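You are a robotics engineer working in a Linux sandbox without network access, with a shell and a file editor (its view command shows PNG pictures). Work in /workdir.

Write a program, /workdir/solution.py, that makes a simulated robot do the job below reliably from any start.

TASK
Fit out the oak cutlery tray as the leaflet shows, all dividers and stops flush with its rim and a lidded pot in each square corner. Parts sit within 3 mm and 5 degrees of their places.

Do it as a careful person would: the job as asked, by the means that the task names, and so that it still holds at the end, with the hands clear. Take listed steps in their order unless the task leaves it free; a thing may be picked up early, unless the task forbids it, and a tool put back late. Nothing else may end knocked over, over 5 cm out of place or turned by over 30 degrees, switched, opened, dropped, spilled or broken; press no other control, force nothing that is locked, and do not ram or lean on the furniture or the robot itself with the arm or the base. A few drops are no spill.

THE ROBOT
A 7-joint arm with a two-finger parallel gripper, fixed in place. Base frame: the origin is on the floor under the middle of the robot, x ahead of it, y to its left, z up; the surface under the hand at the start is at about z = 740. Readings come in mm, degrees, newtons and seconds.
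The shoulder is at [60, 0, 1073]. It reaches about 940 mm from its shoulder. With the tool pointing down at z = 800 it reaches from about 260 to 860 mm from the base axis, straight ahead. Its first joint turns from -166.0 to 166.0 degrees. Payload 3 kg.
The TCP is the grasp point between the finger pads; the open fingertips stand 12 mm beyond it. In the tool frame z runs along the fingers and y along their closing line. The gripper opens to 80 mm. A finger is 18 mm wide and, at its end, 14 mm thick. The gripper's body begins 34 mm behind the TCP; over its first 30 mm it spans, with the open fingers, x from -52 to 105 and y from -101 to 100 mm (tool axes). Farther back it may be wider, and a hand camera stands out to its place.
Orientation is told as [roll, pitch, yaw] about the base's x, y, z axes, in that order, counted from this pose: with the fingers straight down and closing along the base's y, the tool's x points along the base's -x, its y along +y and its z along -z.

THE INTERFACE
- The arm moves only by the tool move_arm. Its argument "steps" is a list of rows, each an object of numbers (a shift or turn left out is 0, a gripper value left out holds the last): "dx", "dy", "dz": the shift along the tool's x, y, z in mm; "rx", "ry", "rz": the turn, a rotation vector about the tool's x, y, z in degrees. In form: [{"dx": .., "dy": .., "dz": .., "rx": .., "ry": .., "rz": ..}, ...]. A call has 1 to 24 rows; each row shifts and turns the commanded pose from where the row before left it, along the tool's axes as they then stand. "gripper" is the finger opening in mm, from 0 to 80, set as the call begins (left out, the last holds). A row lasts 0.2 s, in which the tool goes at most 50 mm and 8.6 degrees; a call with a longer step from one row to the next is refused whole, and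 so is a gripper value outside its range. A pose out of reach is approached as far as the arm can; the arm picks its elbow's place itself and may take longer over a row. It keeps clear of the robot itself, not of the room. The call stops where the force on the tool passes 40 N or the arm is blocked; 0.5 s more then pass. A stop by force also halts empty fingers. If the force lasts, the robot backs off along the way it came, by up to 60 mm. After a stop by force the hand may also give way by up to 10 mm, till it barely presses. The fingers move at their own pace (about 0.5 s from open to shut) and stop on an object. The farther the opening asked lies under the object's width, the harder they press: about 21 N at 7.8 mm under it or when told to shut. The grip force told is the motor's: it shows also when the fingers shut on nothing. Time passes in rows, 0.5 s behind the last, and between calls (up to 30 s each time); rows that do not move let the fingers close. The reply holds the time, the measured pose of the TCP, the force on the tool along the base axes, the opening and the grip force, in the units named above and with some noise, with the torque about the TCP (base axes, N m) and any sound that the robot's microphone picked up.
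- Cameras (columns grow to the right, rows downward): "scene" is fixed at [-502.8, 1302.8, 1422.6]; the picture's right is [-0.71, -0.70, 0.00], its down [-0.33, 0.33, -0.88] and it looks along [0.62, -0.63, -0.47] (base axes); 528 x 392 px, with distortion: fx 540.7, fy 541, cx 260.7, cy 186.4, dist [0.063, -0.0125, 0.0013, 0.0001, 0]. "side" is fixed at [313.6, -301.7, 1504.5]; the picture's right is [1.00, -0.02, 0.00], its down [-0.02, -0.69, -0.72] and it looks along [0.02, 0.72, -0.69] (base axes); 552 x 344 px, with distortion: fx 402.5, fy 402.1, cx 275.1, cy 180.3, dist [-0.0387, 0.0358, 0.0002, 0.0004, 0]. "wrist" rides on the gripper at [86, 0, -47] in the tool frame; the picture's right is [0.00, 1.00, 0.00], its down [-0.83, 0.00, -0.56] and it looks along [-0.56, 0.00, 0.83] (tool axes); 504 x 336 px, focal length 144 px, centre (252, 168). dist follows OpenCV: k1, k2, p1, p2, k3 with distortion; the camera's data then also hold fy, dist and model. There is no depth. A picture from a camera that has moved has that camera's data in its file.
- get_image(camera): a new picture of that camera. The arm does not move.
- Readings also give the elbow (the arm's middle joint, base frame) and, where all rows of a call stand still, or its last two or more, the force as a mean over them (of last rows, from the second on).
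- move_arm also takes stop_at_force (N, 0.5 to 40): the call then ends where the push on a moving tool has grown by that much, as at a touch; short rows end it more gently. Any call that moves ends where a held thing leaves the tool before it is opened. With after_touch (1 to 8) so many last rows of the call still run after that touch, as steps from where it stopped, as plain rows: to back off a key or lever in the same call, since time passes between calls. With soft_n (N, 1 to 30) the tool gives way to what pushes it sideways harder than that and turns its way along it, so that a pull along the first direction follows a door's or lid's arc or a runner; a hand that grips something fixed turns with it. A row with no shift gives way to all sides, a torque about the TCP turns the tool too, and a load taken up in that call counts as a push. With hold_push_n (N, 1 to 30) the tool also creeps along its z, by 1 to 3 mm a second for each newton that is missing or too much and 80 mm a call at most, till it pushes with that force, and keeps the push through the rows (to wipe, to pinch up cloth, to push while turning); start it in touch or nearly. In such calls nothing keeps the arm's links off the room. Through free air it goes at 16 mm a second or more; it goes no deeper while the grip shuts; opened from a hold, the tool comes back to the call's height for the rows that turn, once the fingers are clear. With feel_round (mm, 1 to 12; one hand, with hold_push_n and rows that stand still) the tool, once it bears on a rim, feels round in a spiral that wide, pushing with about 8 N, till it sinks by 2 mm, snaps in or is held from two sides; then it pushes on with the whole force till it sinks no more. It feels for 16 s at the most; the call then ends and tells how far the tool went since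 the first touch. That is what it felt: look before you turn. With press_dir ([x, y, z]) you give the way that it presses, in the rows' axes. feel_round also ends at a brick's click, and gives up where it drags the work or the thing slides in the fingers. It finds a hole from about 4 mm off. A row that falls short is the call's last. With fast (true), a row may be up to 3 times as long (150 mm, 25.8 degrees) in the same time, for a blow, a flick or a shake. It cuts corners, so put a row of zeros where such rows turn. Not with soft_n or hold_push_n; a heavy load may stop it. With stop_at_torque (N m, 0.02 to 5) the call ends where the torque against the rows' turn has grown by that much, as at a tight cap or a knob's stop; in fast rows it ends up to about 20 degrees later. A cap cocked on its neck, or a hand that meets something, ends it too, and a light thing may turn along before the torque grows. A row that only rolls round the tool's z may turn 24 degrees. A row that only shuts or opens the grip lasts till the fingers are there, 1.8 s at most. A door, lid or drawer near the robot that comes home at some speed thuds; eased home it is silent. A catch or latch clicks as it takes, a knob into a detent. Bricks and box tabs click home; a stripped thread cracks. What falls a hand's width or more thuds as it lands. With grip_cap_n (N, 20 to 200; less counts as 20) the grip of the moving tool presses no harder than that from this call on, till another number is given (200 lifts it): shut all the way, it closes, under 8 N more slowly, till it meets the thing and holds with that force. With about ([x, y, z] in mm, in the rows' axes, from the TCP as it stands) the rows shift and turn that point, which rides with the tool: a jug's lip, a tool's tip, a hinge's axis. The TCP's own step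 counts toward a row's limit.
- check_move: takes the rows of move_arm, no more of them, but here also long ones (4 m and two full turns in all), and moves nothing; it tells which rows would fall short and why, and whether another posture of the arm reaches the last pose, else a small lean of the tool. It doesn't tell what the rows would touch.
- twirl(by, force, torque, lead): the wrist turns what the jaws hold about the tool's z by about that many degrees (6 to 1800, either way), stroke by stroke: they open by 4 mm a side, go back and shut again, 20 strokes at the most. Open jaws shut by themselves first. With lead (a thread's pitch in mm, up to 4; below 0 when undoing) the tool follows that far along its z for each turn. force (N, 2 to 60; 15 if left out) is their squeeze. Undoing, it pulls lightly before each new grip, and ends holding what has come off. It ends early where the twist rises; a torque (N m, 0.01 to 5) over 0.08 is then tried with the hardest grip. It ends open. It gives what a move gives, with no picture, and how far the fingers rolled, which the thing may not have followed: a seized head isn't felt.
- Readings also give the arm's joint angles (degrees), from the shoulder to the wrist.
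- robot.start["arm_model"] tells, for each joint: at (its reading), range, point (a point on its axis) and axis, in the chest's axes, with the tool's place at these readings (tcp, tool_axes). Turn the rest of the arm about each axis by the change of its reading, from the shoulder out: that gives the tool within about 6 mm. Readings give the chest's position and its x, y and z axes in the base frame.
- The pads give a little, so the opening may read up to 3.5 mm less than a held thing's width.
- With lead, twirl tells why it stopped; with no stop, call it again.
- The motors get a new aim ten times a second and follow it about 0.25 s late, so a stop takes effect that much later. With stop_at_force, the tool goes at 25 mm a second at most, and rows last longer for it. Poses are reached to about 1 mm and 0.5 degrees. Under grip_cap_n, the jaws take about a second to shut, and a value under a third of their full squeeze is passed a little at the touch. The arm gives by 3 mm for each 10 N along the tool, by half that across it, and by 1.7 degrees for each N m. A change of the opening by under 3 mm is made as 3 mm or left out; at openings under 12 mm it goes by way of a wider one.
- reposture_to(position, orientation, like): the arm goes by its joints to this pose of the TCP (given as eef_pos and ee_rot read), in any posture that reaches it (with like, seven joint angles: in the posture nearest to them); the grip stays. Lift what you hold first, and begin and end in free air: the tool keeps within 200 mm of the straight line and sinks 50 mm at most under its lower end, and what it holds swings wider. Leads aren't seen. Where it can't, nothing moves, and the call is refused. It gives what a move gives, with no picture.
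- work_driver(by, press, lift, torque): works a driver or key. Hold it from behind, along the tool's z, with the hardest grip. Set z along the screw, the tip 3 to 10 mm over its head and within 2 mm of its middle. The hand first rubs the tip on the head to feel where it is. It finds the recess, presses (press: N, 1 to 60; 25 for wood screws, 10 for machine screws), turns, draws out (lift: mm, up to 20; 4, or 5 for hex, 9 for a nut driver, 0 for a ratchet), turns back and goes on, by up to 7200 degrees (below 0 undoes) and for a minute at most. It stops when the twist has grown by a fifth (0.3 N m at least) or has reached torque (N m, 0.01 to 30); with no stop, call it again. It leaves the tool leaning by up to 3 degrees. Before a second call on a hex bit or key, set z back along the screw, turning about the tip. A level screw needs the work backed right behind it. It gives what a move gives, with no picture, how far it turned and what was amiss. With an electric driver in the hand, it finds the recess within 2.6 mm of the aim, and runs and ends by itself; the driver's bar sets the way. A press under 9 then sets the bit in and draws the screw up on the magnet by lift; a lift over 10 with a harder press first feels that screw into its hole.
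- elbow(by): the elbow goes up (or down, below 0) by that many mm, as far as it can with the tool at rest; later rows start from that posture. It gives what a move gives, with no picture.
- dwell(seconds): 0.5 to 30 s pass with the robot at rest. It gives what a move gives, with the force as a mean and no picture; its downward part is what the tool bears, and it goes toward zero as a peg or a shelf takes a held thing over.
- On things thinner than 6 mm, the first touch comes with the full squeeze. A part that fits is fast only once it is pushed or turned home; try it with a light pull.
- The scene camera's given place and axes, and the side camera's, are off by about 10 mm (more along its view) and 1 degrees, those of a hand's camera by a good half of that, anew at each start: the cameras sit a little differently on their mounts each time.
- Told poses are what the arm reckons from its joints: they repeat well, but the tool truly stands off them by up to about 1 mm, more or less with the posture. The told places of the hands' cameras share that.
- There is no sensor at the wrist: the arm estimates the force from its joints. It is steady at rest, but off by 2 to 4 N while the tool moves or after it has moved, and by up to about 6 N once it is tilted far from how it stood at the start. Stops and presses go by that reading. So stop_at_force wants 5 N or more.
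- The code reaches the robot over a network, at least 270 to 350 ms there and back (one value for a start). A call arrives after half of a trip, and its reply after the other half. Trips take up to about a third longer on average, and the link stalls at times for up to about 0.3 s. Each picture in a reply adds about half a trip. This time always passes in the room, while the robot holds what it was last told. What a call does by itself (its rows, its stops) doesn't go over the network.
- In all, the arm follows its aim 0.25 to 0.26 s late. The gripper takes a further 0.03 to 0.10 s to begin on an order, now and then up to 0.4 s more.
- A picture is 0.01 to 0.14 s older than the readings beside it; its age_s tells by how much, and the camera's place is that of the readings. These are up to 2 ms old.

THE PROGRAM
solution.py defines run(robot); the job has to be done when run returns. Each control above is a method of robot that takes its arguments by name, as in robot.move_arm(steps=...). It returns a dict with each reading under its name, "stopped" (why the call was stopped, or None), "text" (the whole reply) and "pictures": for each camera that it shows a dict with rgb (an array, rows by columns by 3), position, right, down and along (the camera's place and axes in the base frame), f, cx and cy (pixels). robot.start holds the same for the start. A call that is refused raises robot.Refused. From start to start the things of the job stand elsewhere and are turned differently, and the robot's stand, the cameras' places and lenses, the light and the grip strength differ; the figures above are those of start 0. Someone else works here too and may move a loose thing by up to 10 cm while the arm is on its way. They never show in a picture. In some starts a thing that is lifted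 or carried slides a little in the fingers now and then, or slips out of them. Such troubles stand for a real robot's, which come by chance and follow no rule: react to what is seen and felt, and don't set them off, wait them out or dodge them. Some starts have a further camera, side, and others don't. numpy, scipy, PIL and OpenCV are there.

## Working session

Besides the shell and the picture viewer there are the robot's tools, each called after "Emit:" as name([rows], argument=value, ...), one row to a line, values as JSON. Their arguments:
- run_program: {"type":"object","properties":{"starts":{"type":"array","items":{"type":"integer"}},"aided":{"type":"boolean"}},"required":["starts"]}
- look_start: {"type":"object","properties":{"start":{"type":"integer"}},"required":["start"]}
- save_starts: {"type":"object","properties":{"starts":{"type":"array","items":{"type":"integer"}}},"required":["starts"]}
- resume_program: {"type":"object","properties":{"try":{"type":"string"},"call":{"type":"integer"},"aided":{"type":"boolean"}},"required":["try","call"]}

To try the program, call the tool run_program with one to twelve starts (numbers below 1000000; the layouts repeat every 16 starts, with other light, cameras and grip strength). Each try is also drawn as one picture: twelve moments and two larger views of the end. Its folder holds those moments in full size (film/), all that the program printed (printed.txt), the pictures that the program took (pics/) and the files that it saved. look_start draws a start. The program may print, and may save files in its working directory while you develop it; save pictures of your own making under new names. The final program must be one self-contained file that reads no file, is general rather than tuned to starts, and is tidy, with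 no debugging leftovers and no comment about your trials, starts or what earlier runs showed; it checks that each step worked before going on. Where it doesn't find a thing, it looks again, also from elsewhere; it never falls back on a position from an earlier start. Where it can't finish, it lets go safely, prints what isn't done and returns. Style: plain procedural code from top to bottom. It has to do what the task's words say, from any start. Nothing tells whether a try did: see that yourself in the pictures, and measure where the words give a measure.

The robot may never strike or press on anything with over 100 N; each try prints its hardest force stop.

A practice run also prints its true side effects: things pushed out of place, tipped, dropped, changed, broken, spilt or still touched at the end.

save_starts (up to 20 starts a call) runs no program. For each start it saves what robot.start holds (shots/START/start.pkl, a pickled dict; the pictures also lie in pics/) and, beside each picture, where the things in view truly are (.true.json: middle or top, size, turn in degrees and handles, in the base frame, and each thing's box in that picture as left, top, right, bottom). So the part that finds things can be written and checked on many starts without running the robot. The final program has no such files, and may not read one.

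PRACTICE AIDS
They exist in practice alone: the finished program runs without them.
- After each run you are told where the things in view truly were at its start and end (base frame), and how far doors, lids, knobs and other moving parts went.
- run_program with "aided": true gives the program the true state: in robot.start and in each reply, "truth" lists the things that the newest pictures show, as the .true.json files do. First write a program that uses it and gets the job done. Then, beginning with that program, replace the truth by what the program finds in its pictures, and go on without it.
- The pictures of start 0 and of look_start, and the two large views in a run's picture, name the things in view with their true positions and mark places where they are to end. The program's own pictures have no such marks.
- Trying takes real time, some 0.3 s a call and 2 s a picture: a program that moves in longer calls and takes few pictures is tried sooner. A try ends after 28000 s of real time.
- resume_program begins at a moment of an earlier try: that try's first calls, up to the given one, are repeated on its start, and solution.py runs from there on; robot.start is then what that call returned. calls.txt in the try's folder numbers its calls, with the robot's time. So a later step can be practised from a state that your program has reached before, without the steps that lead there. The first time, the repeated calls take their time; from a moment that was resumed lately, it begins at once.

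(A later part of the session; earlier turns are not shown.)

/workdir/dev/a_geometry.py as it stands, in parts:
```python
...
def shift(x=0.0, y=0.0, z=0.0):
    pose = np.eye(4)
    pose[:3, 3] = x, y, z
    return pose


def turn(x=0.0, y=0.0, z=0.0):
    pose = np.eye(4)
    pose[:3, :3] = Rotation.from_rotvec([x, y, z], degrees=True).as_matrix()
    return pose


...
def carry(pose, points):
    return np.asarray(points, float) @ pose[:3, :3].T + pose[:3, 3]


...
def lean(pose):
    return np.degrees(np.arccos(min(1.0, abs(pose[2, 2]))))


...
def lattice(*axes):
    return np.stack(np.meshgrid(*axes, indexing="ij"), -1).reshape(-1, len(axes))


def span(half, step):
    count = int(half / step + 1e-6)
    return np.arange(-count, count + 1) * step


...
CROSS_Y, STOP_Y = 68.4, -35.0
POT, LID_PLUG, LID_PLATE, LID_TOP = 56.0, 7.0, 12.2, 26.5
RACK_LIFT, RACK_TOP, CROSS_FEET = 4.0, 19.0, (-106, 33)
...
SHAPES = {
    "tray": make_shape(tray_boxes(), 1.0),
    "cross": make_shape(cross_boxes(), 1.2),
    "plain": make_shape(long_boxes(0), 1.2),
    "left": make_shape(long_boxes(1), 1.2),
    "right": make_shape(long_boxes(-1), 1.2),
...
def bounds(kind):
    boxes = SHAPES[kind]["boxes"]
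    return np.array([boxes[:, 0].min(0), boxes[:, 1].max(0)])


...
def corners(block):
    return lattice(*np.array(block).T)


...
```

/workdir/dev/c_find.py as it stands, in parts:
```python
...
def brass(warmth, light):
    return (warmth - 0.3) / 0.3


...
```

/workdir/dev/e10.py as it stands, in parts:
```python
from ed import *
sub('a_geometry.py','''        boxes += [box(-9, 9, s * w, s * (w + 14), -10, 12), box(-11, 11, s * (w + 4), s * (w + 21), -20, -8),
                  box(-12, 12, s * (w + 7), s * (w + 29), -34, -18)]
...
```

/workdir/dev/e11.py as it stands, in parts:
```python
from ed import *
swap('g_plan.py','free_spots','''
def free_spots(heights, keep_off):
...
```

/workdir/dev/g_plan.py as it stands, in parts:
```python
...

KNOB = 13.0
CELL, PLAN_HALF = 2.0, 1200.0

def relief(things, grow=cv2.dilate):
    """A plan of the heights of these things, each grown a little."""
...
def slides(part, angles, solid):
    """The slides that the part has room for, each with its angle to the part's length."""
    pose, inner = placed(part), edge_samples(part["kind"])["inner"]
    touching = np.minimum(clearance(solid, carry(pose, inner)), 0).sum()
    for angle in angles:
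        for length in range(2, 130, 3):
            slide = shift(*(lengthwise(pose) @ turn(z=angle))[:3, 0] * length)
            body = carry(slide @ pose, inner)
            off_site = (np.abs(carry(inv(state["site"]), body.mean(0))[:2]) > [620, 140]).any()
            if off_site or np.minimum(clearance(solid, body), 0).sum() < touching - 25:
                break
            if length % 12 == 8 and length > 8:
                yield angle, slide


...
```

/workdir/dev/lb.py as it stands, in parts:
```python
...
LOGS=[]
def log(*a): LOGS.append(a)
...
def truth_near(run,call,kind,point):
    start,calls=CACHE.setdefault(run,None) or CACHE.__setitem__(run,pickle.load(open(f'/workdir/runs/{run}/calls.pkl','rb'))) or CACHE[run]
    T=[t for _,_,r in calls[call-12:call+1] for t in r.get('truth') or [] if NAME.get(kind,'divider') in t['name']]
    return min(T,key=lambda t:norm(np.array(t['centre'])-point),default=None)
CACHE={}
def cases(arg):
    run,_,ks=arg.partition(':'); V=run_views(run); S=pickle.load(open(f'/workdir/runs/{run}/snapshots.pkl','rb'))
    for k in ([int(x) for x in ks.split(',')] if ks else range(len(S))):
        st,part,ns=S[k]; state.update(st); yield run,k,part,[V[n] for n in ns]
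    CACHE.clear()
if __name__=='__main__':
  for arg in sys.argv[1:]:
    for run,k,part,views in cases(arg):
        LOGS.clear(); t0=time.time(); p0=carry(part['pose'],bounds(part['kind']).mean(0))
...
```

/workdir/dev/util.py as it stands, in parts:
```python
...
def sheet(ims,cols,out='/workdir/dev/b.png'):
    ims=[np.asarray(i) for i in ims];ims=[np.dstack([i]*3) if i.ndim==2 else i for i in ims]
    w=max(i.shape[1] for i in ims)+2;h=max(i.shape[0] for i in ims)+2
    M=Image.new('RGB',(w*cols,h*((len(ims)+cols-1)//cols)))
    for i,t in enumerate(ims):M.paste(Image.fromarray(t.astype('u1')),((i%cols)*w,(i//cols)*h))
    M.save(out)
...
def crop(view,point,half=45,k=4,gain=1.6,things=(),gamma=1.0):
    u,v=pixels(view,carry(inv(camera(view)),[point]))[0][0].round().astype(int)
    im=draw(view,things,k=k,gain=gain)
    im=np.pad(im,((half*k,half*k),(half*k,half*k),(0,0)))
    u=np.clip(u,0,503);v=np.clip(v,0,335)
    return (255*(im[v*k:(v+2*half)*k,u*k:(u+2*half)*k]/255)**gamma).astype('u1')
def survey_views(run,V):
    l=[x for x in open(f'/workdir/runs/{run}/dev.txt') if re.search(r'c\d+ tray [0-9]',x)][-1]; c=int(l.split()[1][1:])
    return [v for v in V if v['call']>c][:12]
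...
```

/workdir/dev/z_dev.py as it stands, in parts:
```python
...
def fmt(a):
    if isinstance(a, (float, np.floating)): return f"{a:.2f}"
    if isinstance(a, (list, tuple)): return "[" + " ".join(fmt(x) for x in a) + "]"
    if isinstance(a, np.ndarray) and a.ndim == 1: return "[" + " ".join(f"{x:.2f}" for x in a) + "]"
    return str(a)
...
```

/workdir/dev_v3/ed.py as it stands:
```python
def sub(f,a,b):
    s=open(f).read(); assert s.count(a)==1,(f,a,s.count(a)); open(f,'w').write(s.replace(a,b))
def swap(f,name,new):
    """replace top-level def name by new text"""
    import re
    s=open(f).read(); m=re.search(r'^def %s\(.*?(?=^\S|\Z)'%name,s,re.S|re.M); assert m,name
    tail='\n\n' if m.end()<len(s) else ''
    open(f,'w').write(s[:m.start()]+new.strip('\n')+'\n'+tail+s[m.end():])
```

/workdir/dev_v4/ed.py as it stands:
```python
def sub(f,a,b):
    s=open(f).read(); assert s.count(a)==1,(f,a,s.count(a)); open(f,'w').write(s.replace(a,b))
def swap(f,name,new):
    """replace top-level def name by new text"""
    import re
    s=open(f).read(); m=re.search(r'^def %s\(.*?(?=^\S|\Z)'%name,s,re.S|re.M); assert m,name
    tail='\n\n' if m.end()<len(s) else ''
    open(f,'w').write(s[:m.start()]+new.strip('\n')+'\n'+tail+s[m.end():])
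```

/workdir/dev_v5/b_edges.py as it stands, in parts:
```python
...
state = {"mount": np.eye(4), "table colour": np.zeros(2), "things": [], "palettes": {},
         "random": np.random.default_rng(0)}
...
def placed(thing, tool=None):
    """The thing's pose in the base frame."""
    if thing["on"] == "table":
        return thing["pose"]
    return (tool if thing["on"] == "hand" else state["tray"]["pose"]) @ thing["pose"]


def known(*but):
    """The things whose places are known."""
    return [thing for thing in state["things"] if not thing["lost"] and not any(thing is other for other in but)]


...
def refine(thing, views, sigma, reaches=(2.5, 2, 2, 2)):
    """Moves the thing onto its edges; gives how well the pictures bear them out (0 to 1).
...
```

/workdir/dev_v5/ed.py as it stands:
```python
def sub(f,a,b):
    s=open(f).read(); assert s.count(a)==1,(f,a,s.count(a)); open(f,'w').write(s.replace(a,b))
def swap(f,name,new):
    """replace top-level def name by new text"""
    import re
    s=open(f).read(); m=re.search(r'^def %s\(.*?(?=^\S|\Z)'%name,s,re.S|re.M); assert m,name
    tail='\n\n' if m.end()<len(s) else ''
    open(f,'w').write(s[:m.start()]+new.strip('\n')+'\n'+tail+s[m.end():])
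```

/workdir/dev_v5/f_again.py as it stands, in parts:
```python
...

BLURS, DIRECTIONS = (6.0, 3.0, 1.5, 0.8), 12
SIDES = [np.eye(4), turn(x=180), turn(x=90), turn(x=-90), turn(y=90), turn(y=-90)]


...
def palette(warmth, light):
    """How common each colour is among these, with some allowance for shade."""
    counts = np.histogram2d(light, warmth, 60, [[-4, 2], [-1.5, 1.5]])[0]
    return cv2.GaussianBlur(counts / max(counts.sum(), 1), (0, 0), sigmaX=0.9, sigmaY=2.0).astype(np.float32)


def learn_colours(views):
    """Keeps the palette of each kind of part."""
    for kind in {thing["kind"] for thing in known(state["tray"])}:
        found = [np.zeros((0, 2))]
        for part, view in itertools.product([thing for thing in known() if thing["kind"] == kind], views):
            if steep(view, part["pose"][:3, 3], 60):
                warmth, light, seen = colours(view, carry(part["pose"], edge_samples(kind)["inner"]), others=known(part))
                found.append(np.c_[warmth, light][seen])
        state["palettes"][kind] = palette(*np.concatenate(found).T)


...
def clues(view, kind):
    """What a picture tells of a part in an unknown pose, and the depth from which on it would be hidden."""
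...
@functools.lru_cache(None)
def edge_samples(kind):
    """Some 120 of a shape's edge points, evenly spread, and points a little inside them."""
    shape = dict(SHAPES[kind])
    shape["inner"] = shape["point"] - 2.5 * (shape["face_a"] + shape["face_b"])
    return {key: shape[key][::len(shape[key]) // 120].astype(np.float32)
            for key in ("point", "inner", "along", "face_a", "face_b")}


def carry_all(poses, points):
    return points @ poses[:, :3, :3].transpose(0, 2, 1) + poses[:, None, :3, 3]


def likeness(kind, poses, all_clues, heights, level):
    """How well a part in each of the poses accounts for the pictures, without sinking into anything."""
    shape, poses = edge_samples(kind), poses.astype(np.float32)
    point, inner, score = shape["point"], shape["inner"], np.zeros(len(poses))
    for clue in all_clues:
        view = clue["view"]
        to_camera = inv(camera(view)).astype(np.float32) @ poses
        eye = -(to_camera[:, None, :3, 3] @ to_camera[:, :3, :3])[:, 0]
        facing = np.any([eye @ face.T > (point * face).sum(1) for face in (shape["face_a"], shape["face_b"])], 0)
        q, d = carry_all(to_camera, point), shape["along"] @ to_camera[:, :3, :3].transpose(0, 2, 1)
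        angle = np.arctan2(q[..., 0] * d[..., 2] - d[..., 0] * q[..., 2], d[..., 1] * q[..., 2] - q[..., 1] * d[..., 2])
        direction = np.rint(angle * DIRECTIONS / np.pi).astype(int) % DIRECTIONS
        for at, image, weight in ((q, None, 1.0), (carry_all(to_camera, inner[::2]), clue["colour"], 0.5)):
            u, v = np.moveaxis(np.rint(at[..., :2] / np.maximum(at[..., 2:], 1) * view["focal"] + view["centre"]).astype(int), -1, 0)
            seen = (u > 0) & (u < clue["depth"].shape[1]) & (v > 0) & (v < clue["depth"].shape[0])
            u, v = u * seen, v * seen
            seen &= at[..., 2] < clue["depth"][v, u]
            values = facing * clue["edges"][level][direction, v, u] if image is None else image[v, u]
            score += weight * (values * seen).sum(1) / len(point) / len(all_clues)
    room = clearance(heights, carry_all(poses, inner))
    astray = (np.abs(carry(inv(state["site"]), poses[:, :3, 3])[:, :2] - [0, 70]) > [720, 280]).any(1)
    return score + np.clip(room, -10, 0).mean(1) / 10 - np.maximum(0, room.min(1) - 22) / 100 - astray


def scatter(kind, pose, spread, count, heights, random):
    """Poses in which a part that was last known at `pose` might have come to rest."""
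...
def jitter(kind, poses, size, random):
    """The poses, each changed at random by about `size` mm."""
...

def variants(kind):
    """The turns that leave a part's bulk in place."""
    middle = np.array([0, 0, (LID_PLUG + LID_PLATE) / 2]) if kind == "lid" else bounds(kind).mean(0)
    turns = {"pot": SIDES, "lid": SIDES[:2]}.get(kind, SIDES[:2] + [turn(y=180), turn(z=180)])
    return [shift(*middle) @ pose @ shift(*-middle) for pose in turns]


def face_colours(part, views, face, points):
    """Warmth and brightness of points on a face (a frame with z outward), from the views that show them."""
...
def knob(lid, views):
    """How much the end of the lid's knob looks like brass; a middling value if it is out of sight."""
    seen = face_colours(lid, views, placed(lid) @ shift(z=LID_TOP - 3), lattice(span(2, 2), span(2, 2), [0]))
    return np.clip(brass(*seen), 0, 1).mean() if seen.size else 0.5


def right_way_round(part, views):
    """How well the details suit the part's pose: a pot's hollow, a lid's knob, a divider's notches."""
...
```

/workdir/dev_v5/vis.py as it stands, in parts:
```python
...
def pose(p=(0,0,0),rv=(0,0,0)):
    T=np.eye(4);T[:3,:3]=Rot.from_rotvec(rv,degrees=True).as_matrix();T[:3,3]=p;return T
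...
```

View /workdir/dev/b.png

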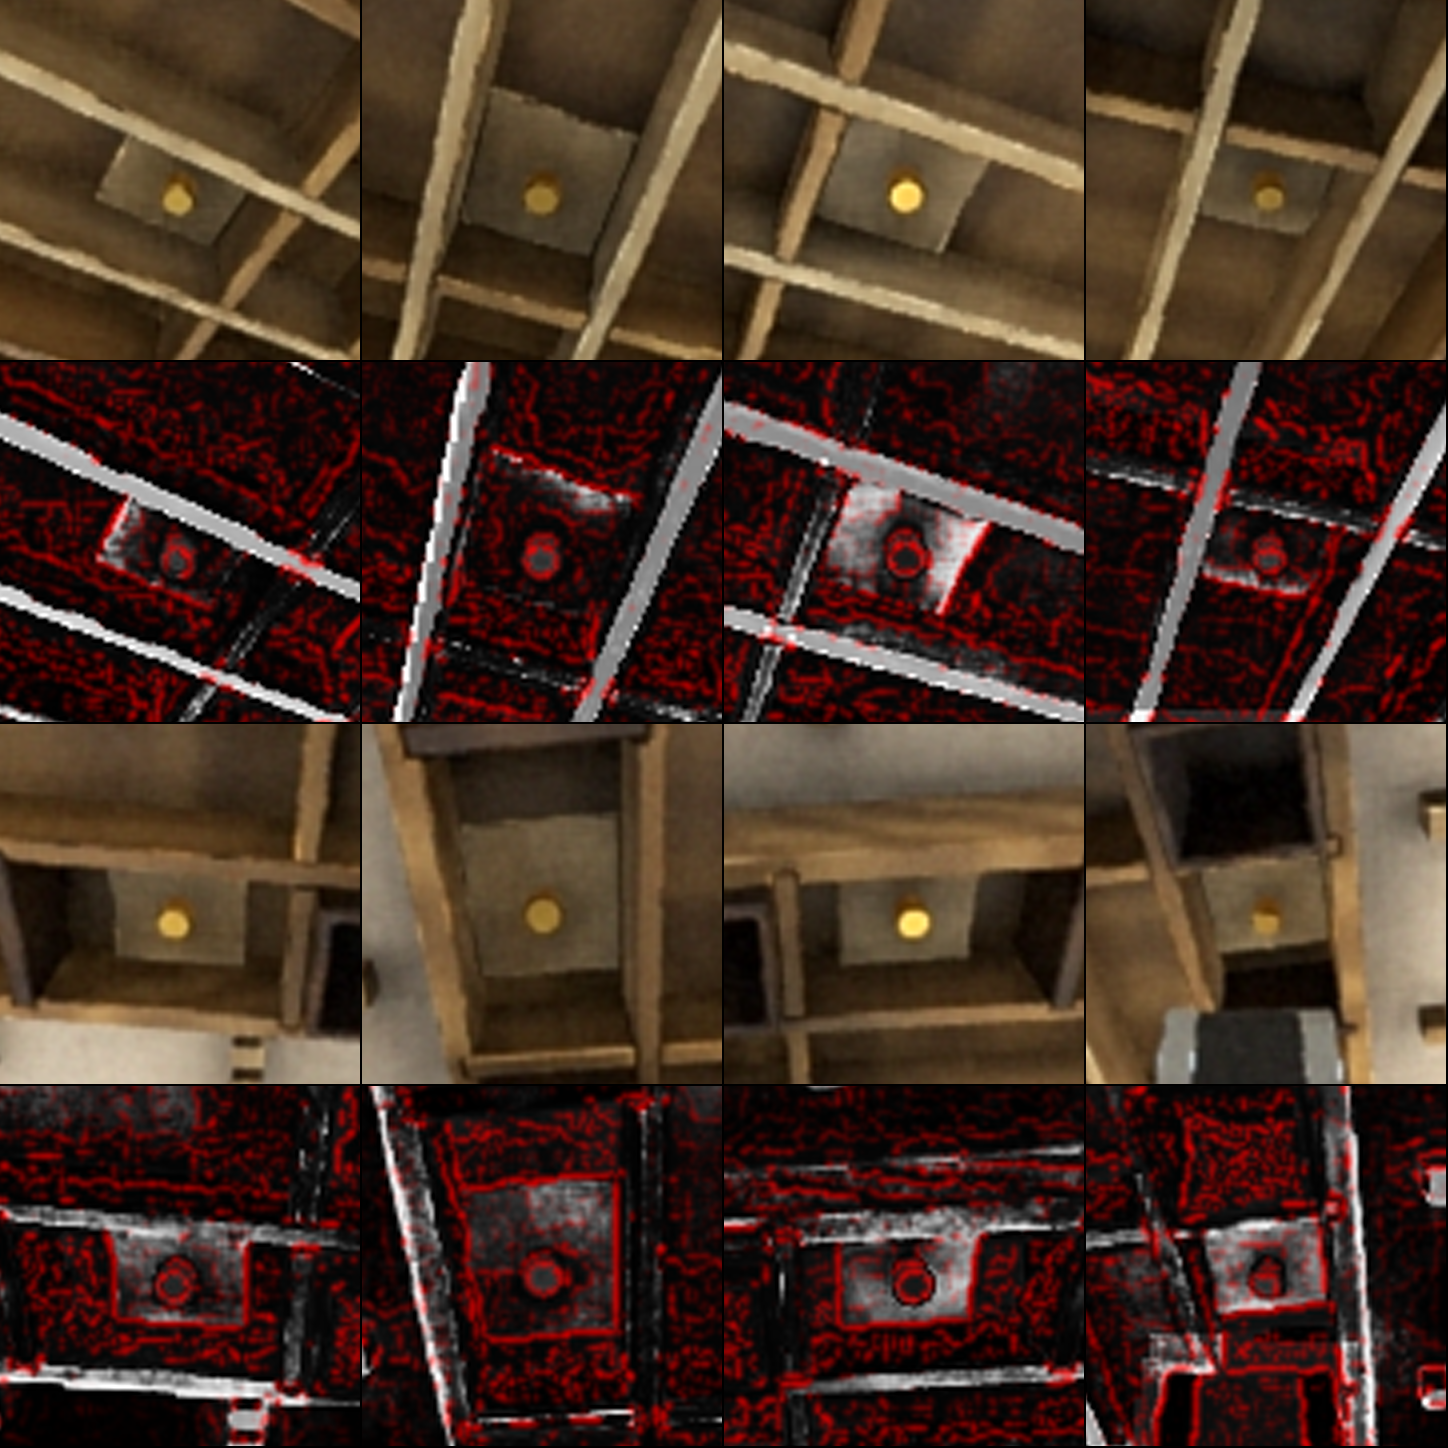

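```bash
cd /workdir/dev; pkill -f lb.py; cp -r /workdir/dev/[a-h]_*.py /tmp/ ; cat > e13.py <<'EOF'
from ed import *
swap('f_again.py','edge_samples','''
def edge_samples(kind):
    """Some 120 of a shape's edge points, evenly spread, and points a little inside them. A lid's knob counts too."""
    keys, shape = ("point", "along", "face_a", "face_b"), SHAPES[kind]
    table = np.stack([shape[key] for key in keys], 1)[::len(shape["point"]) // 120]
    if kind == "lid":
        rim = np.array([[KNOB / 2, 0, LID_TOP], [0, 1, 0], [1, 0, 0], [0, 0, 1]])
        table = np.concatenate([table, [carry(turn(z=angle), rim) for angle in range(0, 360, 12)]])
    samples = dict(zip(keys, table.astype(np.float32).swapaxes(0, 1)))
    return {**samples, "inner": samples["point"] - 2.5 * (samples["face_a"] + samples["face_b"])}
''')
sub('g_plan.py','KNOB = 13.0\n','')
sub('a_geometry.py','POT, LID_PLUG, LID_PLATE, LID_TOP = 56.0, 7.0, 12.2, 26.5','POT, LID_PLUG, LID_PLATE, LID_TOP, KNOB = 56.0, 7.0, 12.2, 26.5, 13.0')
sub('f_again.py','''        state["palettes"][kind] = palette(*np.concatenate(found).T)
''','''        warmth, light = np.concatenate(found).T
        state["palettes"][kind] = sum(share * palette(warmth, light - shade) for share, shade in SHADES)
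''')
sub('f_again.py','''    """How common each colour is among these, with some allowance for shade."""''','''    """How common each colour is among these."""''')
sub('f_again.py','''    """Keeps the palette of each kind of part."""''','''    """Keeps the palette of each kind of part, in the light and in the shade."""''')
sub('f_again.py','BLURS, DIRECTIONS = (6.0, 3.0, 1.5, 0.8), 12\n','BLURS, DIRECTIONS = (6.0, 3.0, 1.5, 0.8), 12\nSHADES = ((0.7, 0.0), (0.2, 0.45), (0.1, 0.9))\n')
sub('f_again.py','''    astray = (np.abs(carry(inv(state["site"]), poses[:, :3, 3])[:, :2] - [0, 70]) > [720, 280]).any(1)
    return score + np.clip(room, -10, 0).mean(1) / 10 - np.maximum(0, room.min(1) - 22) / 100 - astray
''','''    x, y, _ = carry(inv(state["site"]), carry_all(poses, bounds(kind)).mean(1)).T
    astray = ((np.abs(x) > 720) | (np.abs(y - 70) > 280)) + 0.1 * ((np.abs(x) < 320) & (y > 170))
    return score + np.clip(room, -10, 0).mean(1) / 10 - np.maximum(0, room.min(1) - 22) / 100 - astray
''')
sub('f_again.py','''    """How well a part in each of the poses accounts for the pictures, without sinking into anything."""''','''    """How well a part in each of the poses accounts for the pictures, without sinking into anything.

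    What seems to lie behind the tray counts for less, as it may be a drawing in the leaflet.
    """''')
sub('f_again.py','''def variants(kind):''','''def distinct(kind, poses, scores, count, apart):
    """The best poses and their scores; of those that are alike within about `apart` mm, only one."""
    order = np.argsort(-scores)
    ends = carry_all(poses[order], corners(bounds(kind)))
    cells = np.rint(np.c_[ends.min(1), ends.max(1)] / apart)
    best = order[np.sort(np.unique(cells, axis=0, return_index=True)[1])[:count]]
    return poses[best], scores[best]


def variants(kind):''')
swap('f_again.py','locate','''
def fit_variants(part, pose, views):
    """Fits the part at about that pose, the way round that its details show; gives the support and the pose."""
    def fit():
        return refine(part, views, (2, 2, 2, 3, 3, 3), (2, 2, 1.5, 1.5))

    part["pose"], ways = pose, []
    if part["kind"] != "pot":
        fit()
    for way in [part["pose"] @ variant for variant in variants(part["kind"])]:
        part["pose"] = way
        ways.append((right_way_round(part, views), way))
    part["pose"] = max(ways, key=lambda way: way[0])[1]
    return fit(), part["pose"]


def locate(part, views, spread):
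    """Searches the pictures for a lost part in any pose; tells whether it is found."""
    kind, random = part["kind"], state["random"]
    all_clues, heights = [clues(view, kind) for view in views], relief(known(part), cv2.erode)
    poses = scatter(kind, part["pose"], spread, 24000, heights, random)
    falls = np.array([shift(z=-depth) @ part["pose"] for depth in range(0, 90, 2)])
    falls = np.concatenate([falls, jitter(kind, np.repeat(falls, 30, 0), 4, random)])
    for level, (count, size) in enumerate(((500, 9), (200, 5), (70, 2.5), (20, 1.2))):
        poses = np.concatenate([poses, falls])
        scores = np.concatenate([likeness(kind, some, all_clues, heights, level) for some in np.array_split(poses, 10)])
        poses, scores = distinct(kind, poses, scores, count, 2 * size)
        for _ in range(6 + 3 * level):
            trials = jitter(kind, np.repeat(poses, 6, 0), size, random)
            results = likeness(kind, trials, all_clues, heights, level).reshape(-1, 6)
            better = np.flatnonzero(results.max(1) > scores)
            poses[better], scores[better] = trials[6 * better + results[better].argmax(1)], results[better].max(1)
    fits = [(score, *fit_variants(part, pose, views)) for pose, score in zip(*distinct(kind, poses, scores, 4, 5))]
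    score, support, part["pose"] = max(fits, key=lambda fit: fit[0] + fit[1] / 4)
    log("   locate", [score], support, [(f[0], f[1]) for f in fits])  #D
    return support > state["least support"] and score + (support - state["least support"]) / 4 > 0.07
''')
sub('f_again.py','''    seen = face_colours(lid, views, placed(lid) @ shift(z=LID_TOP - 3), lattice(span(2, 2), span(2, 2), [0]))
    return np.clip(brass(*seen), 0, 1).mean() if seen.size else 0.5
''','''    warmth, light = face_colours(lid, views, placed(lid) @ shift(z=LID_TOP - 3), lattice(span(2, 2), span(2, 2), [0]))
    return np.clip(np.minimum(brass(warmth, light), 2 * light + 3), 0, 1).mean() if light.size else 0.5
''')
sub('lb.py',"st,part,ns=S[k]; state.update(st);","st,part,ns=S[k]; state.update(st); relearn(run,V,S);")
sub('lb.py',"CACHE={}","""CACHE={}
def relearn(run,V,S):
    if run<'025':
        P={}
        for kind,p in state['palettes'].items(): P[kind]=sum(a*np.roll(p,-int(round(b*10)),0) for a,b in SHADES)
        lids=[t for t in S[0][0]['things'] if t['kind']=='lid' and t['on']=='table' and not t['lost']]
        if lids:
            keep=state['things']; state['things']=lids; old=state['palettes']; state['palettes']={}; learn_colours(survey_views(run,V)); P['lid']=state['palettes']['lid']; state['things']=keep
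        state['palettes']=P""")
EOF
python3 e13.py; sed -i 's/^def edge_samples/@@@/; ' /dev/null; grep -n -B2 'def edge_samples' f_again.py; export OMP_NUM_THREADS=1; (timeout 570 python3 lb.py 024_start55 024_start56:0,1,2,3,4 023_start53 022_start49 > o1.txt 2>&1 &); timeout 570 python3 lb.py 024_start57:0,1,2,3,4,5,6,7,8 024_start58:0,1,2,3,4 022_start45 023_start51 > o2.txt 2>&1; sleep 30; cat o1.txt o2.txt | cut -c5-
```

```text
94-
95-@functools.lru_cache(None)
96:def edge_samples(kind):
start55 0 stop ok err 1 tilt 43/44 score 0.143 sup 0.48 (1.36) [138. -99.  59.] 8s
start55 1 stop ok err 1 tilt 36/36 score 0.112 sup 0.51 (1.43) [135. -98.  59.] 7s
start55 2 pot ok err 1 tilt 1/0 score 0.130 sup 0.47 (1.33) [-26.  98.  78.] 7s
start55 3 pot ok err 2 tilt 40/38 score 0.093 sup 0.44 (1.23) [-67. 101.  60.] 7s
start55 4 pot ok err 1 tilt 0/0 score 0.160 sup 0.48 (1.34) [164. 101.  79.] 7s
start55 5 pot ok err 1 tilt 52/51 score 0.175 sup 0.47 (1.33) [123. 104.  72.] 7s
start55 6 lid ok err 2 tilt 143/145 score 0.075 sup 0.58 (1.64) [63. 36. 22.] 8s
start55 7 lid ok err 2 tilt 152/151 score 0.127 sup 0.57 (1.59) [63. 30. 21.] 7s
start55 8 lid ok err 1 tilt 156/154 score 0.132 sup 0.53 (1.48) [64. 29. 21.] 9s
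start55 9 lid ok err 2 tilt 154/155 score 0.146 sup 0.56 (1.57) [66. 27. 22.] 8s
start55 10 lid ok err 1 tilt 179/180 score 0.119 sup 0.59 (1.66) [66. 26. 20.] 8s
start55 11 lid ok err 1 tilt 180/180 score 0.136 sup 0.61 (1.73) [66.  5. 20.] 8s
start55 12 lid ok err 2 tilt 179/180 score 0.157 sup 0.62 (1.75) [66. -9. 20.] 8s
start55 13 lid ok err 1 tilt 144/145 score 0.254 sup 0.48 (1.35) [330.  11.  14.] 8s
start55 14 lid ok err 1 tilt 1/0 score 0.287 sup 0.52 (1.47) [352.  22.  14.] 8s
start55 15 lid ok err 2 tilt 47/47 score 0.149 sup 0.56 (1.58) [133.  44.  62.] 8s
start56 0 stop ok err 1 tilt 90/90 score 0.237 sup 0.51 (1.46) [166. -74.  54.] 8s
start56 1 pot ok err 1 tilt 40/40 score 0.159 sup 0.48 (1.38) [129. -35.  62.] 7s
start56 2 stop NO err 3 tilt 83/90 score 0.055 sup 0.36 (1.04) [140. -83.  32.] 8s
start56 3 pot ok err 1 tilt 45/44 score 0.128 sup 0.50 (1.45) [128. -36.  63.] 8s
start56 4 stop ok err 1 tilt 90/90 score 0.070 sup 0.49 (1.40) [139. -61.  31.] 8s
start53 0 left ok err 2 tilt 6/6 score 0.113 sup 0.60 (1.47) [-98. -23.  60.] 8s
start53 1 right ok err 2 tilt 0/0 score 0.079 sup 0.60 (1.47) [ 27. -24.  72.] 8s
start53 2 pot ok err 1 tilt 0/0 score 0.375 sup 0.65 (1.60) [366. 211.  27.] 8s
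start53 3 lid ok err 3 tilt 147/145 score 0.073 sup 0.66 (1.62) [73. 33. 20.] 8s
start49 0 stop ok err 233 tilt 26/49 score 0.066 sup 0.50 (1.32) [ 59. 169.  84.] 8s
start49 1 stop ok err 1 tilt 89/90 score 0.306 sup 0.63 (1.66) [ 356. -128.   33.] 8s
start49 2 stop ok err 1 tilt 89/90 score 0.409 sup 0.68 (1.78) [318. -98.   5.] 8s
start49 3 stop ok err 1 tilt 58/122 score 0.393 sup 0.72 (1.89) [257. -88.  14.] 8s
start49 4 stop ok err 1 tilt 0/180 score 0.309 sup 0.61 (1.62) [250. -88.  22.] 7s
start49 5 pot ok err 1 tilt 87/90 score 0.119 sup 0.49 (1.30) [-1. 17. 35.] 8s
start49 6 pot ok err 2 tilt 94/90 score 0.109 sup 0.51 (1.36) [-1. 18. 34.] 7s
start49 7 pot ok err 0 tilt 91/90 score 0.121 sup 0.48 (1.28) [-1. 17. 34.] 7s
start49 8 pot ok err 1 tilt 1/0 score 0.314 sup 0.63 (1.65) [321. -50.  28.] 7s
start57 0 stop NO err 11 tilt 30/0 score 0.170 sup 0.37 (0.96) [ 59. -81.  32.] 8s
start57 1 stop ok err 11 tilt 29/0 score 0.149 sup 0.46 (1.19) [ 59. -81.  32.] 7s
start57 2 stop ok err 1 tilt 4/0 score 0.171 sup 0.48 (1.25) [ 67. -78.  28.] 7s
start57 3 stop ok err 0 tilt 1/0 score 0.187 sup 0.58 (1.50) [ 57. -77.  28.] 8s
start57 4 stop ok err 1 tilt 0/0 score 0.347 sup 0.64 (1.66) [258. -91.  22.] 7s
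start57 5 pot ok err 0 tilt 1/0 score 0.117 sup 0.53 (1.36) [52. 76. 78.] 7s
start57 6 pot ok err 0 tilt 1/0 score 0.175 sup 0.57 (1.47) [160.  61.  78.] 7s
start57 7 lid ok err 2 tilt 2/0 score 0.108 sup 0.65 (1.67) [133.  20.  20.] 8s
start57 8 lid ok err 1 tilt 3/0 score 0.104 sup 0.70 (1.81) [133.  20.  20.] 9s
start58 0 pot ok err 1 tilt 1/0 score 0.221 sup 0.57 (1.41) [153. 100.  78.] 7s
start58 1 pot ok err 0 tilt 1/0 score 0.212 sup 0.60 (1.50) [146. 100.  78.] 8s
start58 2 lid ok err 2 tilt 1/0 score 0.068 sup 0.65 (1.63) [ 3. 33. 19.] 9s
start58 3 lid NO err 293 tilt 80/0 score 0.042 sup 0.39 (0.98) [-168.  271.   30.] 8s
start58 4 lid NO err 349 tilt 145/0 score 0.011 sup 0.38 (0.95) [-183.  329.   23.] 8s
start45 0 cross ok err 1 tilt 121/121 score 0.147 sup 0.63 (1.56) [191.  12.  14.] 9s
start45 1 cross ok err 1 tilt 69/69 score 0.295 sup 0.60 (1.50) [279.  41.  12.] 9s
start45 2 stop ok err 1 tilt 44/44 score 0.159 sup 0.61 (1.53) [136. -99.  59.] 8s
start45 3 stop ok err 2 tilt 0/0 score 0.315 sup 0.72 (1.80) [ 393. -134.   26.] 8s
start45 4 stop ok err 1 tilt 58/58 score 0.371 sup 0.67 (1.66) [ 362. -145.   14.] 8s
start45 5 stop ok err 1 tilt 60/60 score 0.396 sup 0.77 (1.92) [258.  47.  14.] 8s
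start45 6 stop ok err 1 tilt 0/0 score 0.343 sup 0.70 (1.73) [249.  48.  22.] 8s
start45 7 pot ok err 2 tilt 34/34 score 0.186 sup 0.57 (1.42) [125.  27.  67.] 8s
start45 8 pot ok err 1 tilt 35/34 score 0.195 sup 0.60 (1.49) [125.  27.  67.] 8s
start45 9 pot ok err 1 tilt 89/90 score 0.318 sup 0.63 (1.58) [223. 132.  28.] 8s
start45 10 pot ok err 1 tilt 90/90 score 0.328 sup 0.68 (1.69) [222. 132.  29.] 7s
start45 11 lid ok err 2 tilt 5/0 score 0.292 sup 0.51 (1.28) [265. 135.  15.] 8s
start51 0 cross ok err 0 tilt 0/0 score 0.240 sup 0.58 (1.52) [224.  15.  26.] 8s
start51 1 plain ok err 1 tilt 0/0 score 0.175 sup 0.60 (1.58) [-47. -25.  73.] 8s
start51 2 left ok err 1 tilt 4/4 score 0.058 sup 0.62 (1.64) [-99.  -1.  52.] 7s
start51 3 stop ok err 0 tilt 0/0 score 0.320 sup 0.68 (1.80) [ 394. -135.   26.] 7s
start51 4 lid ok err 1 tilt 5/0 score 0.275 sup 0.54 (1.44) [277.  45.  14.] 8ssed: couldn't edit /dev/null: not a regular file
```

```bash
cd /workdir/dev; sed -i 's/(np.abs(x) < 320) \& (y > 170)/(np.abs(x) < 320) \& (y > 150)/' f_again.py; cat > t13.py <<'EOF'
exec(open('lb.py').read().split("if __name__")[0])
ims=[]
for arg in sys.argv[1:]:
    for run,k,part,views in cases(arg):
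        p0=part['pose']
        for seed in range(3):
            part['pose']=p0; state['random']=np.random.default_rng(seed); LOGS.clear(); ok=locate(part,views,50)
            c=carry(part['pose'],bounds(part['kind']).mean(0)); t=truth_near(run,views[-1]['call'],part['kind'],c)
            print(run,k,ok,'err %.0f'%norm(np.array(t['centre'])-c),round(lean(part['pose'])),t['tilt'],fmt(LOGS[-1][-1]))
        ims+=[crop(v,t['centre'],half=45,k=4,gain=1.3,things=[part]) for v in views]
sheet(ims,4)
EOF
OMP_NUM_THREADS=1 python3 t13.py 022_start49:0 024_start57:0 024_start56:2
```

```text
022_start49 0 True err 1 48 49 [[0.06 0.52] [0.06 0.52] [0.05 0.52] [0.04 0.56]]
022_start49 0 True err 1 48 49 [[0.06 0.52] [0.06 0.52] [0.03 0.59] [0.03 0.52]]
022_start49 0 True err 1 48 49 [[0.06 0.52] [0.06 0.52] [0.02 0.33] [0.01 0.34]]
024_start57 0 False err 11 30 0 [[0.17 0.37] [0.17 0.37] [0.17 0.37] [0.17 0.37]]
024_start57 0 False err 11 30 0 [[0.17 0.37] [0.17 0.37] [0.16 0.37] [0.16 0.37]]
024_start57 0 False err 11 30 0 [[0.17 0.37] [0.17 0.38] [0.17 0.37] [0.16 0.37]]
024_start56 2 False err 3 83 90 [[0.05 0.35] [0.05 0.29] [0.05 0.37] [0.04 0.32]]
024_start56 2 False err 3 83 90 [[0.05 0.37] [0.05 0.31] [0.05 0.37] [0.04 0.31]]
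024_start56 2 False err 3 82 90 [[0.05 0.36] [0.05 0.31] [0.04 0.32] [0.04 0.30]]
```

View /workdir/dev/b.png

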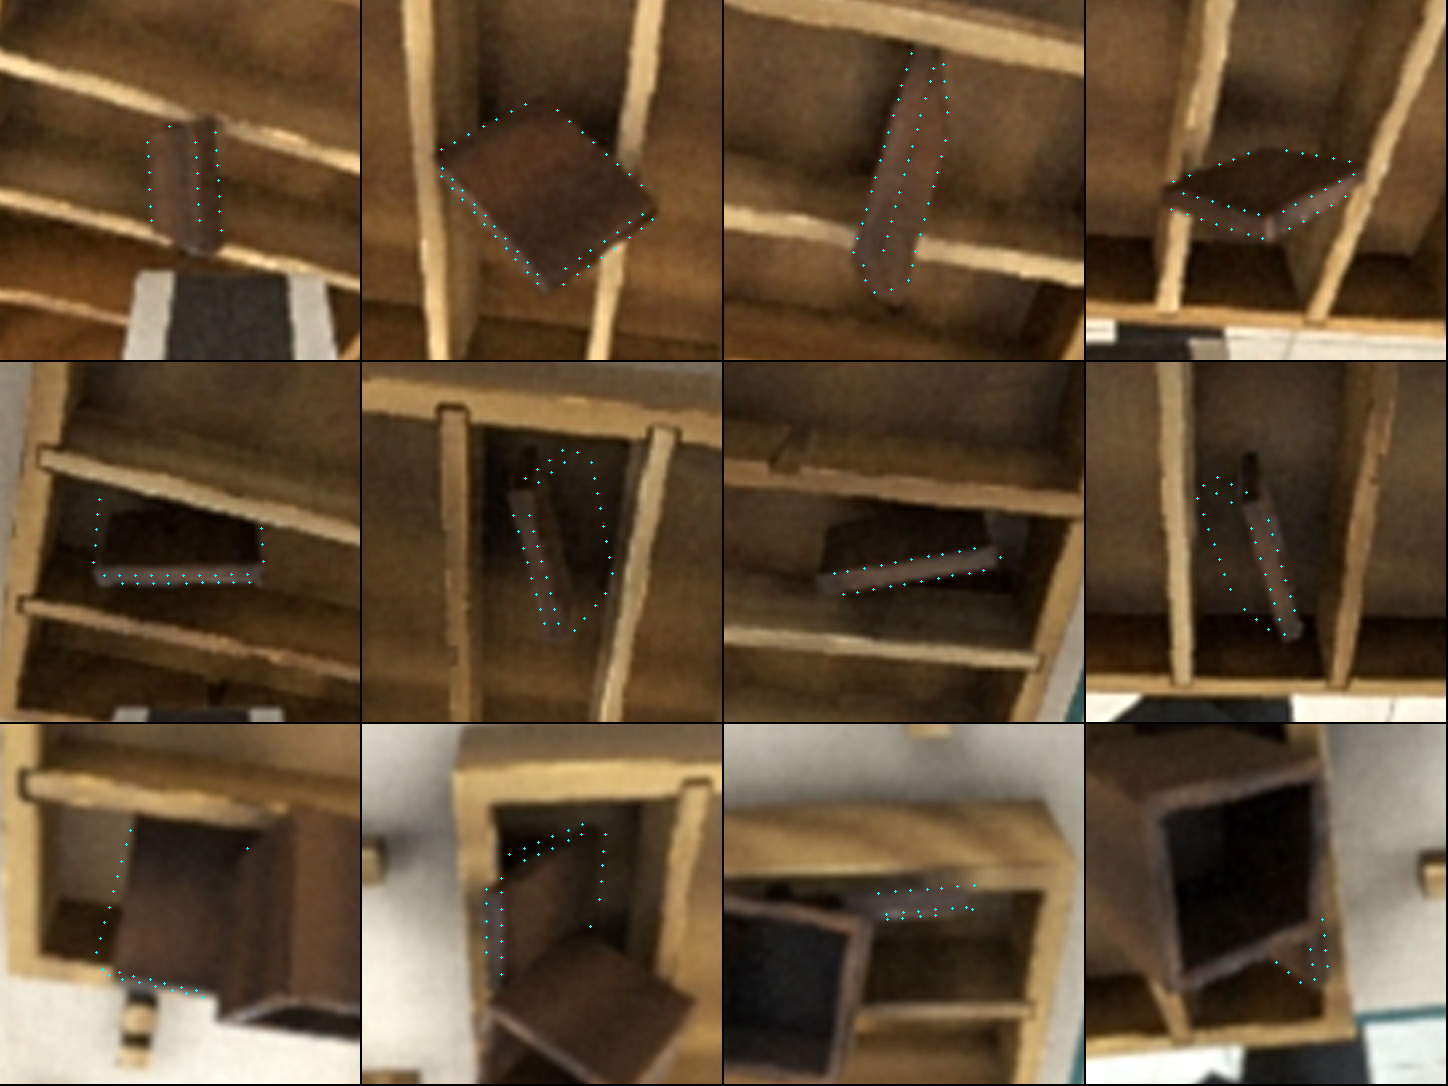

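```bash
cd /workdir/dev; cat > e14.py <<'EOF'
from ed import *
sub('f_again.py','poses, scores = distinct(kind, poses, scores, count, 2 * size)','poses, scores = distinct(kind, poses, scores, count)')
sub('f_again.py','zip(*distinct(kind, poses, scores, 4, 5))','zip(*distinct(kind, poses, scores, 8))')
sub('f_again.py','((500, 9), (200, 5), (70, 2.5), (20, 1.2))','((500, 9), (240, 5), (90, 2.5), (30, 1.2))')
swap('f_again.py','distinct','''
def distinct(kind, poses, scores, count):
    """The best poses and their scores; of those that take up about the same space, only one."""
    ends, best = carry_all(poses, corners(bounds(kind))), []
    spaces, left = np.c_[ends.min(1), ends.max(1)], np.argsort(-scores)[:20 * count]
    while len(left) and len(best) < count:
        best.append(left[0])
        left = left[np.abs(spaces[left] - spaces[left[0]]).max(1) > 4]
    return poses[best], scores[best]
''')
EOF
python3 e14.py; export OMP_NUM_THREADS=1;  (python3 t13.py 024_start57:0,1 > o1.txt 2>&1 &) ; python3 t13.py 022_start49:0 023_start51:2 | cut -c1-170; sleep 8; cut -c1-170 o1.txt
```

```text
022_start49 0 True err 1 48 49 [[0.06 0.52] [0.02 0.35] [0.01 0.44] [0.01 0.28] [0.00 0.27] [0.00 0.00] [0.00 0.00] [-0.00 0.28]]
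022_start49 0 True err 1 48 49 [[0.06 0.52] [0.02 0.52] [0.02 0.34] [0.01 0.27] [0.00 0.28] [0.00 0.00] [-0.00 0.46] [-0.00 0.23]]
022_start49 0 True err 1 48 49 [[0.06 0.52] [0.02 0.35] [0.02 0.51] [0.01 0.53] [0.01 0.29] [0.00 0.59] [0.00 0.28] [0.00 0.27]]
023_start51 2 True err 1 4 4 [[0.06 0.62] [0.05 0.62] [0.04 0.34] [0.03 0.45] [0.03 0.57] [0.03 0.31] [0.02 0.57] [0.02 0.41]]
023_start51 2 True err 1 4 4 [[0.06 0.62] [0.04 0.32] [0.03 0.31] [0.03 0.47] [0.02 0.31] [0.02 0.62] [0.01 0.32] [0.01 0.52]]
023_start51 2 True err 1 4 4 [[0.05 0.62] [0.05 0.33] [0.04 0.47] [0.03 0.44] [0.03 0.35] [0.02 0.61] [0.02 0.58] [0.02 0.41]]
024_start57 0 True err 0 1 0 [[0.17 0.37] [0.15 0.37] [0.14 0.52] [0.14 0.43] [0.13 0.42] [0.13 0.58] [0.10 0.45] [0.09 0.24]]
024_start57 0 True err 0 2 0 [[0.17 0.37] [0.16 0.53] [0.15 0.36] [0.15 0.43] [0.14 0.50] [0.13 0.57] [0.13 0.44] [0.13 0.42]]
024_start57 0 True err 0 1 0 [[0.17 0.37] [0.15 0.50] [0.14 0.44] [0.13 0.58] [0.13 0.49] [0.13 0.37] [0.12 0.35] [0.11 0.33]]
024_start57 1 True err 3 8 0 [[0.15 0.46] [0.12 0.46] [0.12 0.56] [0.12 0.45] [0.11 0.58] [0.11 0.56] [0.10 0.54] [0.09 0.45]]
024_start57 1 True err 1 4 0 [[0.14 0.44] [0.13 0.45] [0.12 0.57] [0.11 0.56] [0.11 0.56] [0.11 0.57] [0.10 0.47] [0.10 0.58]]
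024_start57 1 True err 3 8 0 [[0.15 0.44] [0.14 0.45] [0.14 0.46] [0.12 0.56] [0.12 0.57] [0.11 0.56] [0.10 0.56] [0.10 0.39]]
```

```bash
cd /workdir/dev; ls; wc -l [a-h]_*.py z_dev.py; cat z_dev.py; cat build.py
```

```text
a.png
a_geometry.py
b.png
b0.png
b1.png
b2.png
b_edges.py
ba0.py
ba1.py
bench.py
build.py
c_find.py
cache.py
cal.pkl
calls.py
cases
cases.py
d_arm.py
dry.py
e1.py
e10.py
e11.py
e12.py
e13.py
e14.py
e2.py
e3.py
e4.py
e5.py
e6.py
e7.py
e8.py
e9.py
e_survey.py
ed.py
f_again.py
g_plan.py
h_task.py
head.py
head2.py
ik.py
lb.py
m10.pkl
m_scene0.png
m_scene1.png
m_side0.png
m_side1.png
m_wrist0.png
m_wrist1.png
o1.txt
o2.txt
p0.npy
show.py
show_run.sh
stuck
t.py
t10.py
t11.py
t12.py
t13.py
t2.py
t3.py
t4.py
t5.py
t6.py
t7.py
t8.py
t9.py
tab.py
tr.py
util.py
vis.py
z_dev.py
zoom.py
  202 a_geometry.py
  170 b_edges.py
  235 c_find.py
  199 d_arm.py
  102 e_survey.py
  283 f_again.py
  335 g_plan.py
  349 h_task.py
   65 z_dev.py
 1940 total


import pickle, os, sys, copy
np.set_printoptions(suppress=True, linewidth=220, precision=2)
DROP = {"stop": 0.15, "pot": 0.1, "lid": 0.15}
OVER_TRAY = 2
def fmt(a):
    if isinstance(a, (float, np.floating)): return f"{a:.2f}"
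    if isinstance(a, (list, tuple)): return "[" + " ".join(fmt(x) for x in a) + "]"
    if isinstance(a, np.ndarray) and a.ndim == 1: return "[" + " ".join(f"{x:.2f}" for x in a) + "]"
    return str(a)
def log(*a):
    with open("dev.txt", "a") as f: f.write(f"{state.get('reply', {}).get('time', 0):.0f}s c{state.get('calls', 0)} " + " ".join(fmt(x) for x in a) + "\n")
def snapshot(part, views):
    keys = ("mount", "table colour", "things", "tray", "site", "camera to tool", "palettes", "least support", "bare table")
    return copy.deepcopy(({k: state[k] for k in keys}, part, [v["n"] for v in views]))
def versus_truth(robot, part):
    name = {"cross": "cross", "stop": "stop", "pot": "walnut pot", "lid": "lid"}.get(part["kind"], "divider")
    c = carry(placed(part), bounds(part["kind"]).mean(0))
    for _, _, r in robot.calls[::-1][:12]:
        T = [t for t in r.get("truth") or [] if name in t["name"]]
        if T:
            t = min(T, key=lambda t: norm(np.array(t["centre"]) - c))
            return [t["name"], np.array(t["centre"]) - c, t["yaw"], t["tilt"]]
class Recorder:
    def __init__(self, robot):
        self.robot, self.start, self.Refused, self.calls, self.views = robot, robot.start, robot.Refused, [], 0
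        self.random = np.random.default_rng(int(robot.start["pictures"]["wrist"]["rgb"].sum()))
        self.countdown = None
    def count(self): return self.views
    def raw(self, name, **kw):
        r = getattr(self.robot, name)(**kw)
        self.calls.append((name, kw, r)); state["calls"] = state.get("calls", 0) + 1
        self.views += name == "get_image"
        if "sound" in r and r["sound"]: log("SOUND", r["sound"])
        return r
    def __getattr__(self, name):
        def call(**kw):
            if name == "move_arm" and DROP and held() and "gripper" not in kw and "stop_at_force" not in kw:
                part = held()[0]
                if "doom" not in part and part["kind"] in DROP and part["grip"]["final"] and not part.get("tried"):
                    part["doom"] = int(self.random.integers(5, 32 if part["kind"] != "cross" else 25)) if self.random.random() < DROP.get(part["kind"], 0) else 10 ** 6
                rows = kw["steps"]
                if OVER_TRAY:
                    part["doom"], pose = 10 ** 6, state["tool"]
                    for k, row in enumerate(rows):
                        pose = pose @ as_pose([row.get(key, 0) for key in ("dx", "dy", "dz", "rx", "ry", "rz")])
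                        here = carry(inv(state["site"]) @ pose @ part["pose"], foot(part))
                        if (len(rows) > 5 and part.get("drops", 0) < OVER_TRAY and (np.abs(here.mean(0)[:2]) < [165, 135]).all()
                                and here[:, 2].min() > 66 and self.random.random() < DROP.get(part["kind"], 0) and part["grip"]["final"]):
                            part["doom"], part["drops"] = k, part.get("drops", 0) + 1
                            break
                part.setdefault("doom", 10 ** 6)
                if part["doom"] < len(rows):
                    k = part["doom"]; part["doom"] = 10 ** 6
                    if k: self.raw(name, steps=rows[:k])
                    r = self.raw(name, steps=rows[k:k + 2], gripper=part["grip"]["width"] + 5)
                    log("INJECTED DROP", part["kind"], r["eef_pos"])
                    return {**self.raw(name, steps=[{}] * 3, gripper=0), "stopped": "injected drop"}
                part["doom"] -= len(rows)
            return self.raw(name, **kw)
        return call
    def save(self):
        pickle.dump((self.start, self.calls), open("calls.pkl", "wb"))
        pickle.dump(state.get("snapshots", []), open("snapshots.pkl", "wb"))
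import glob,sys,re
src=''.join(open(f).read() for f in sorted(glob.glob('/workdir/dev/[a-h]_*.py')))
if 'final' in sys.argv: src=''.join(l for l in src.splitlines(True) if not l.rstrip().endswith('#D'))
else: src+=open('/workdir/dev/z_dev.py').read()
open('/workdir/solution.py','w').write(src)
print(len(src.splitlines()),'lines')
```

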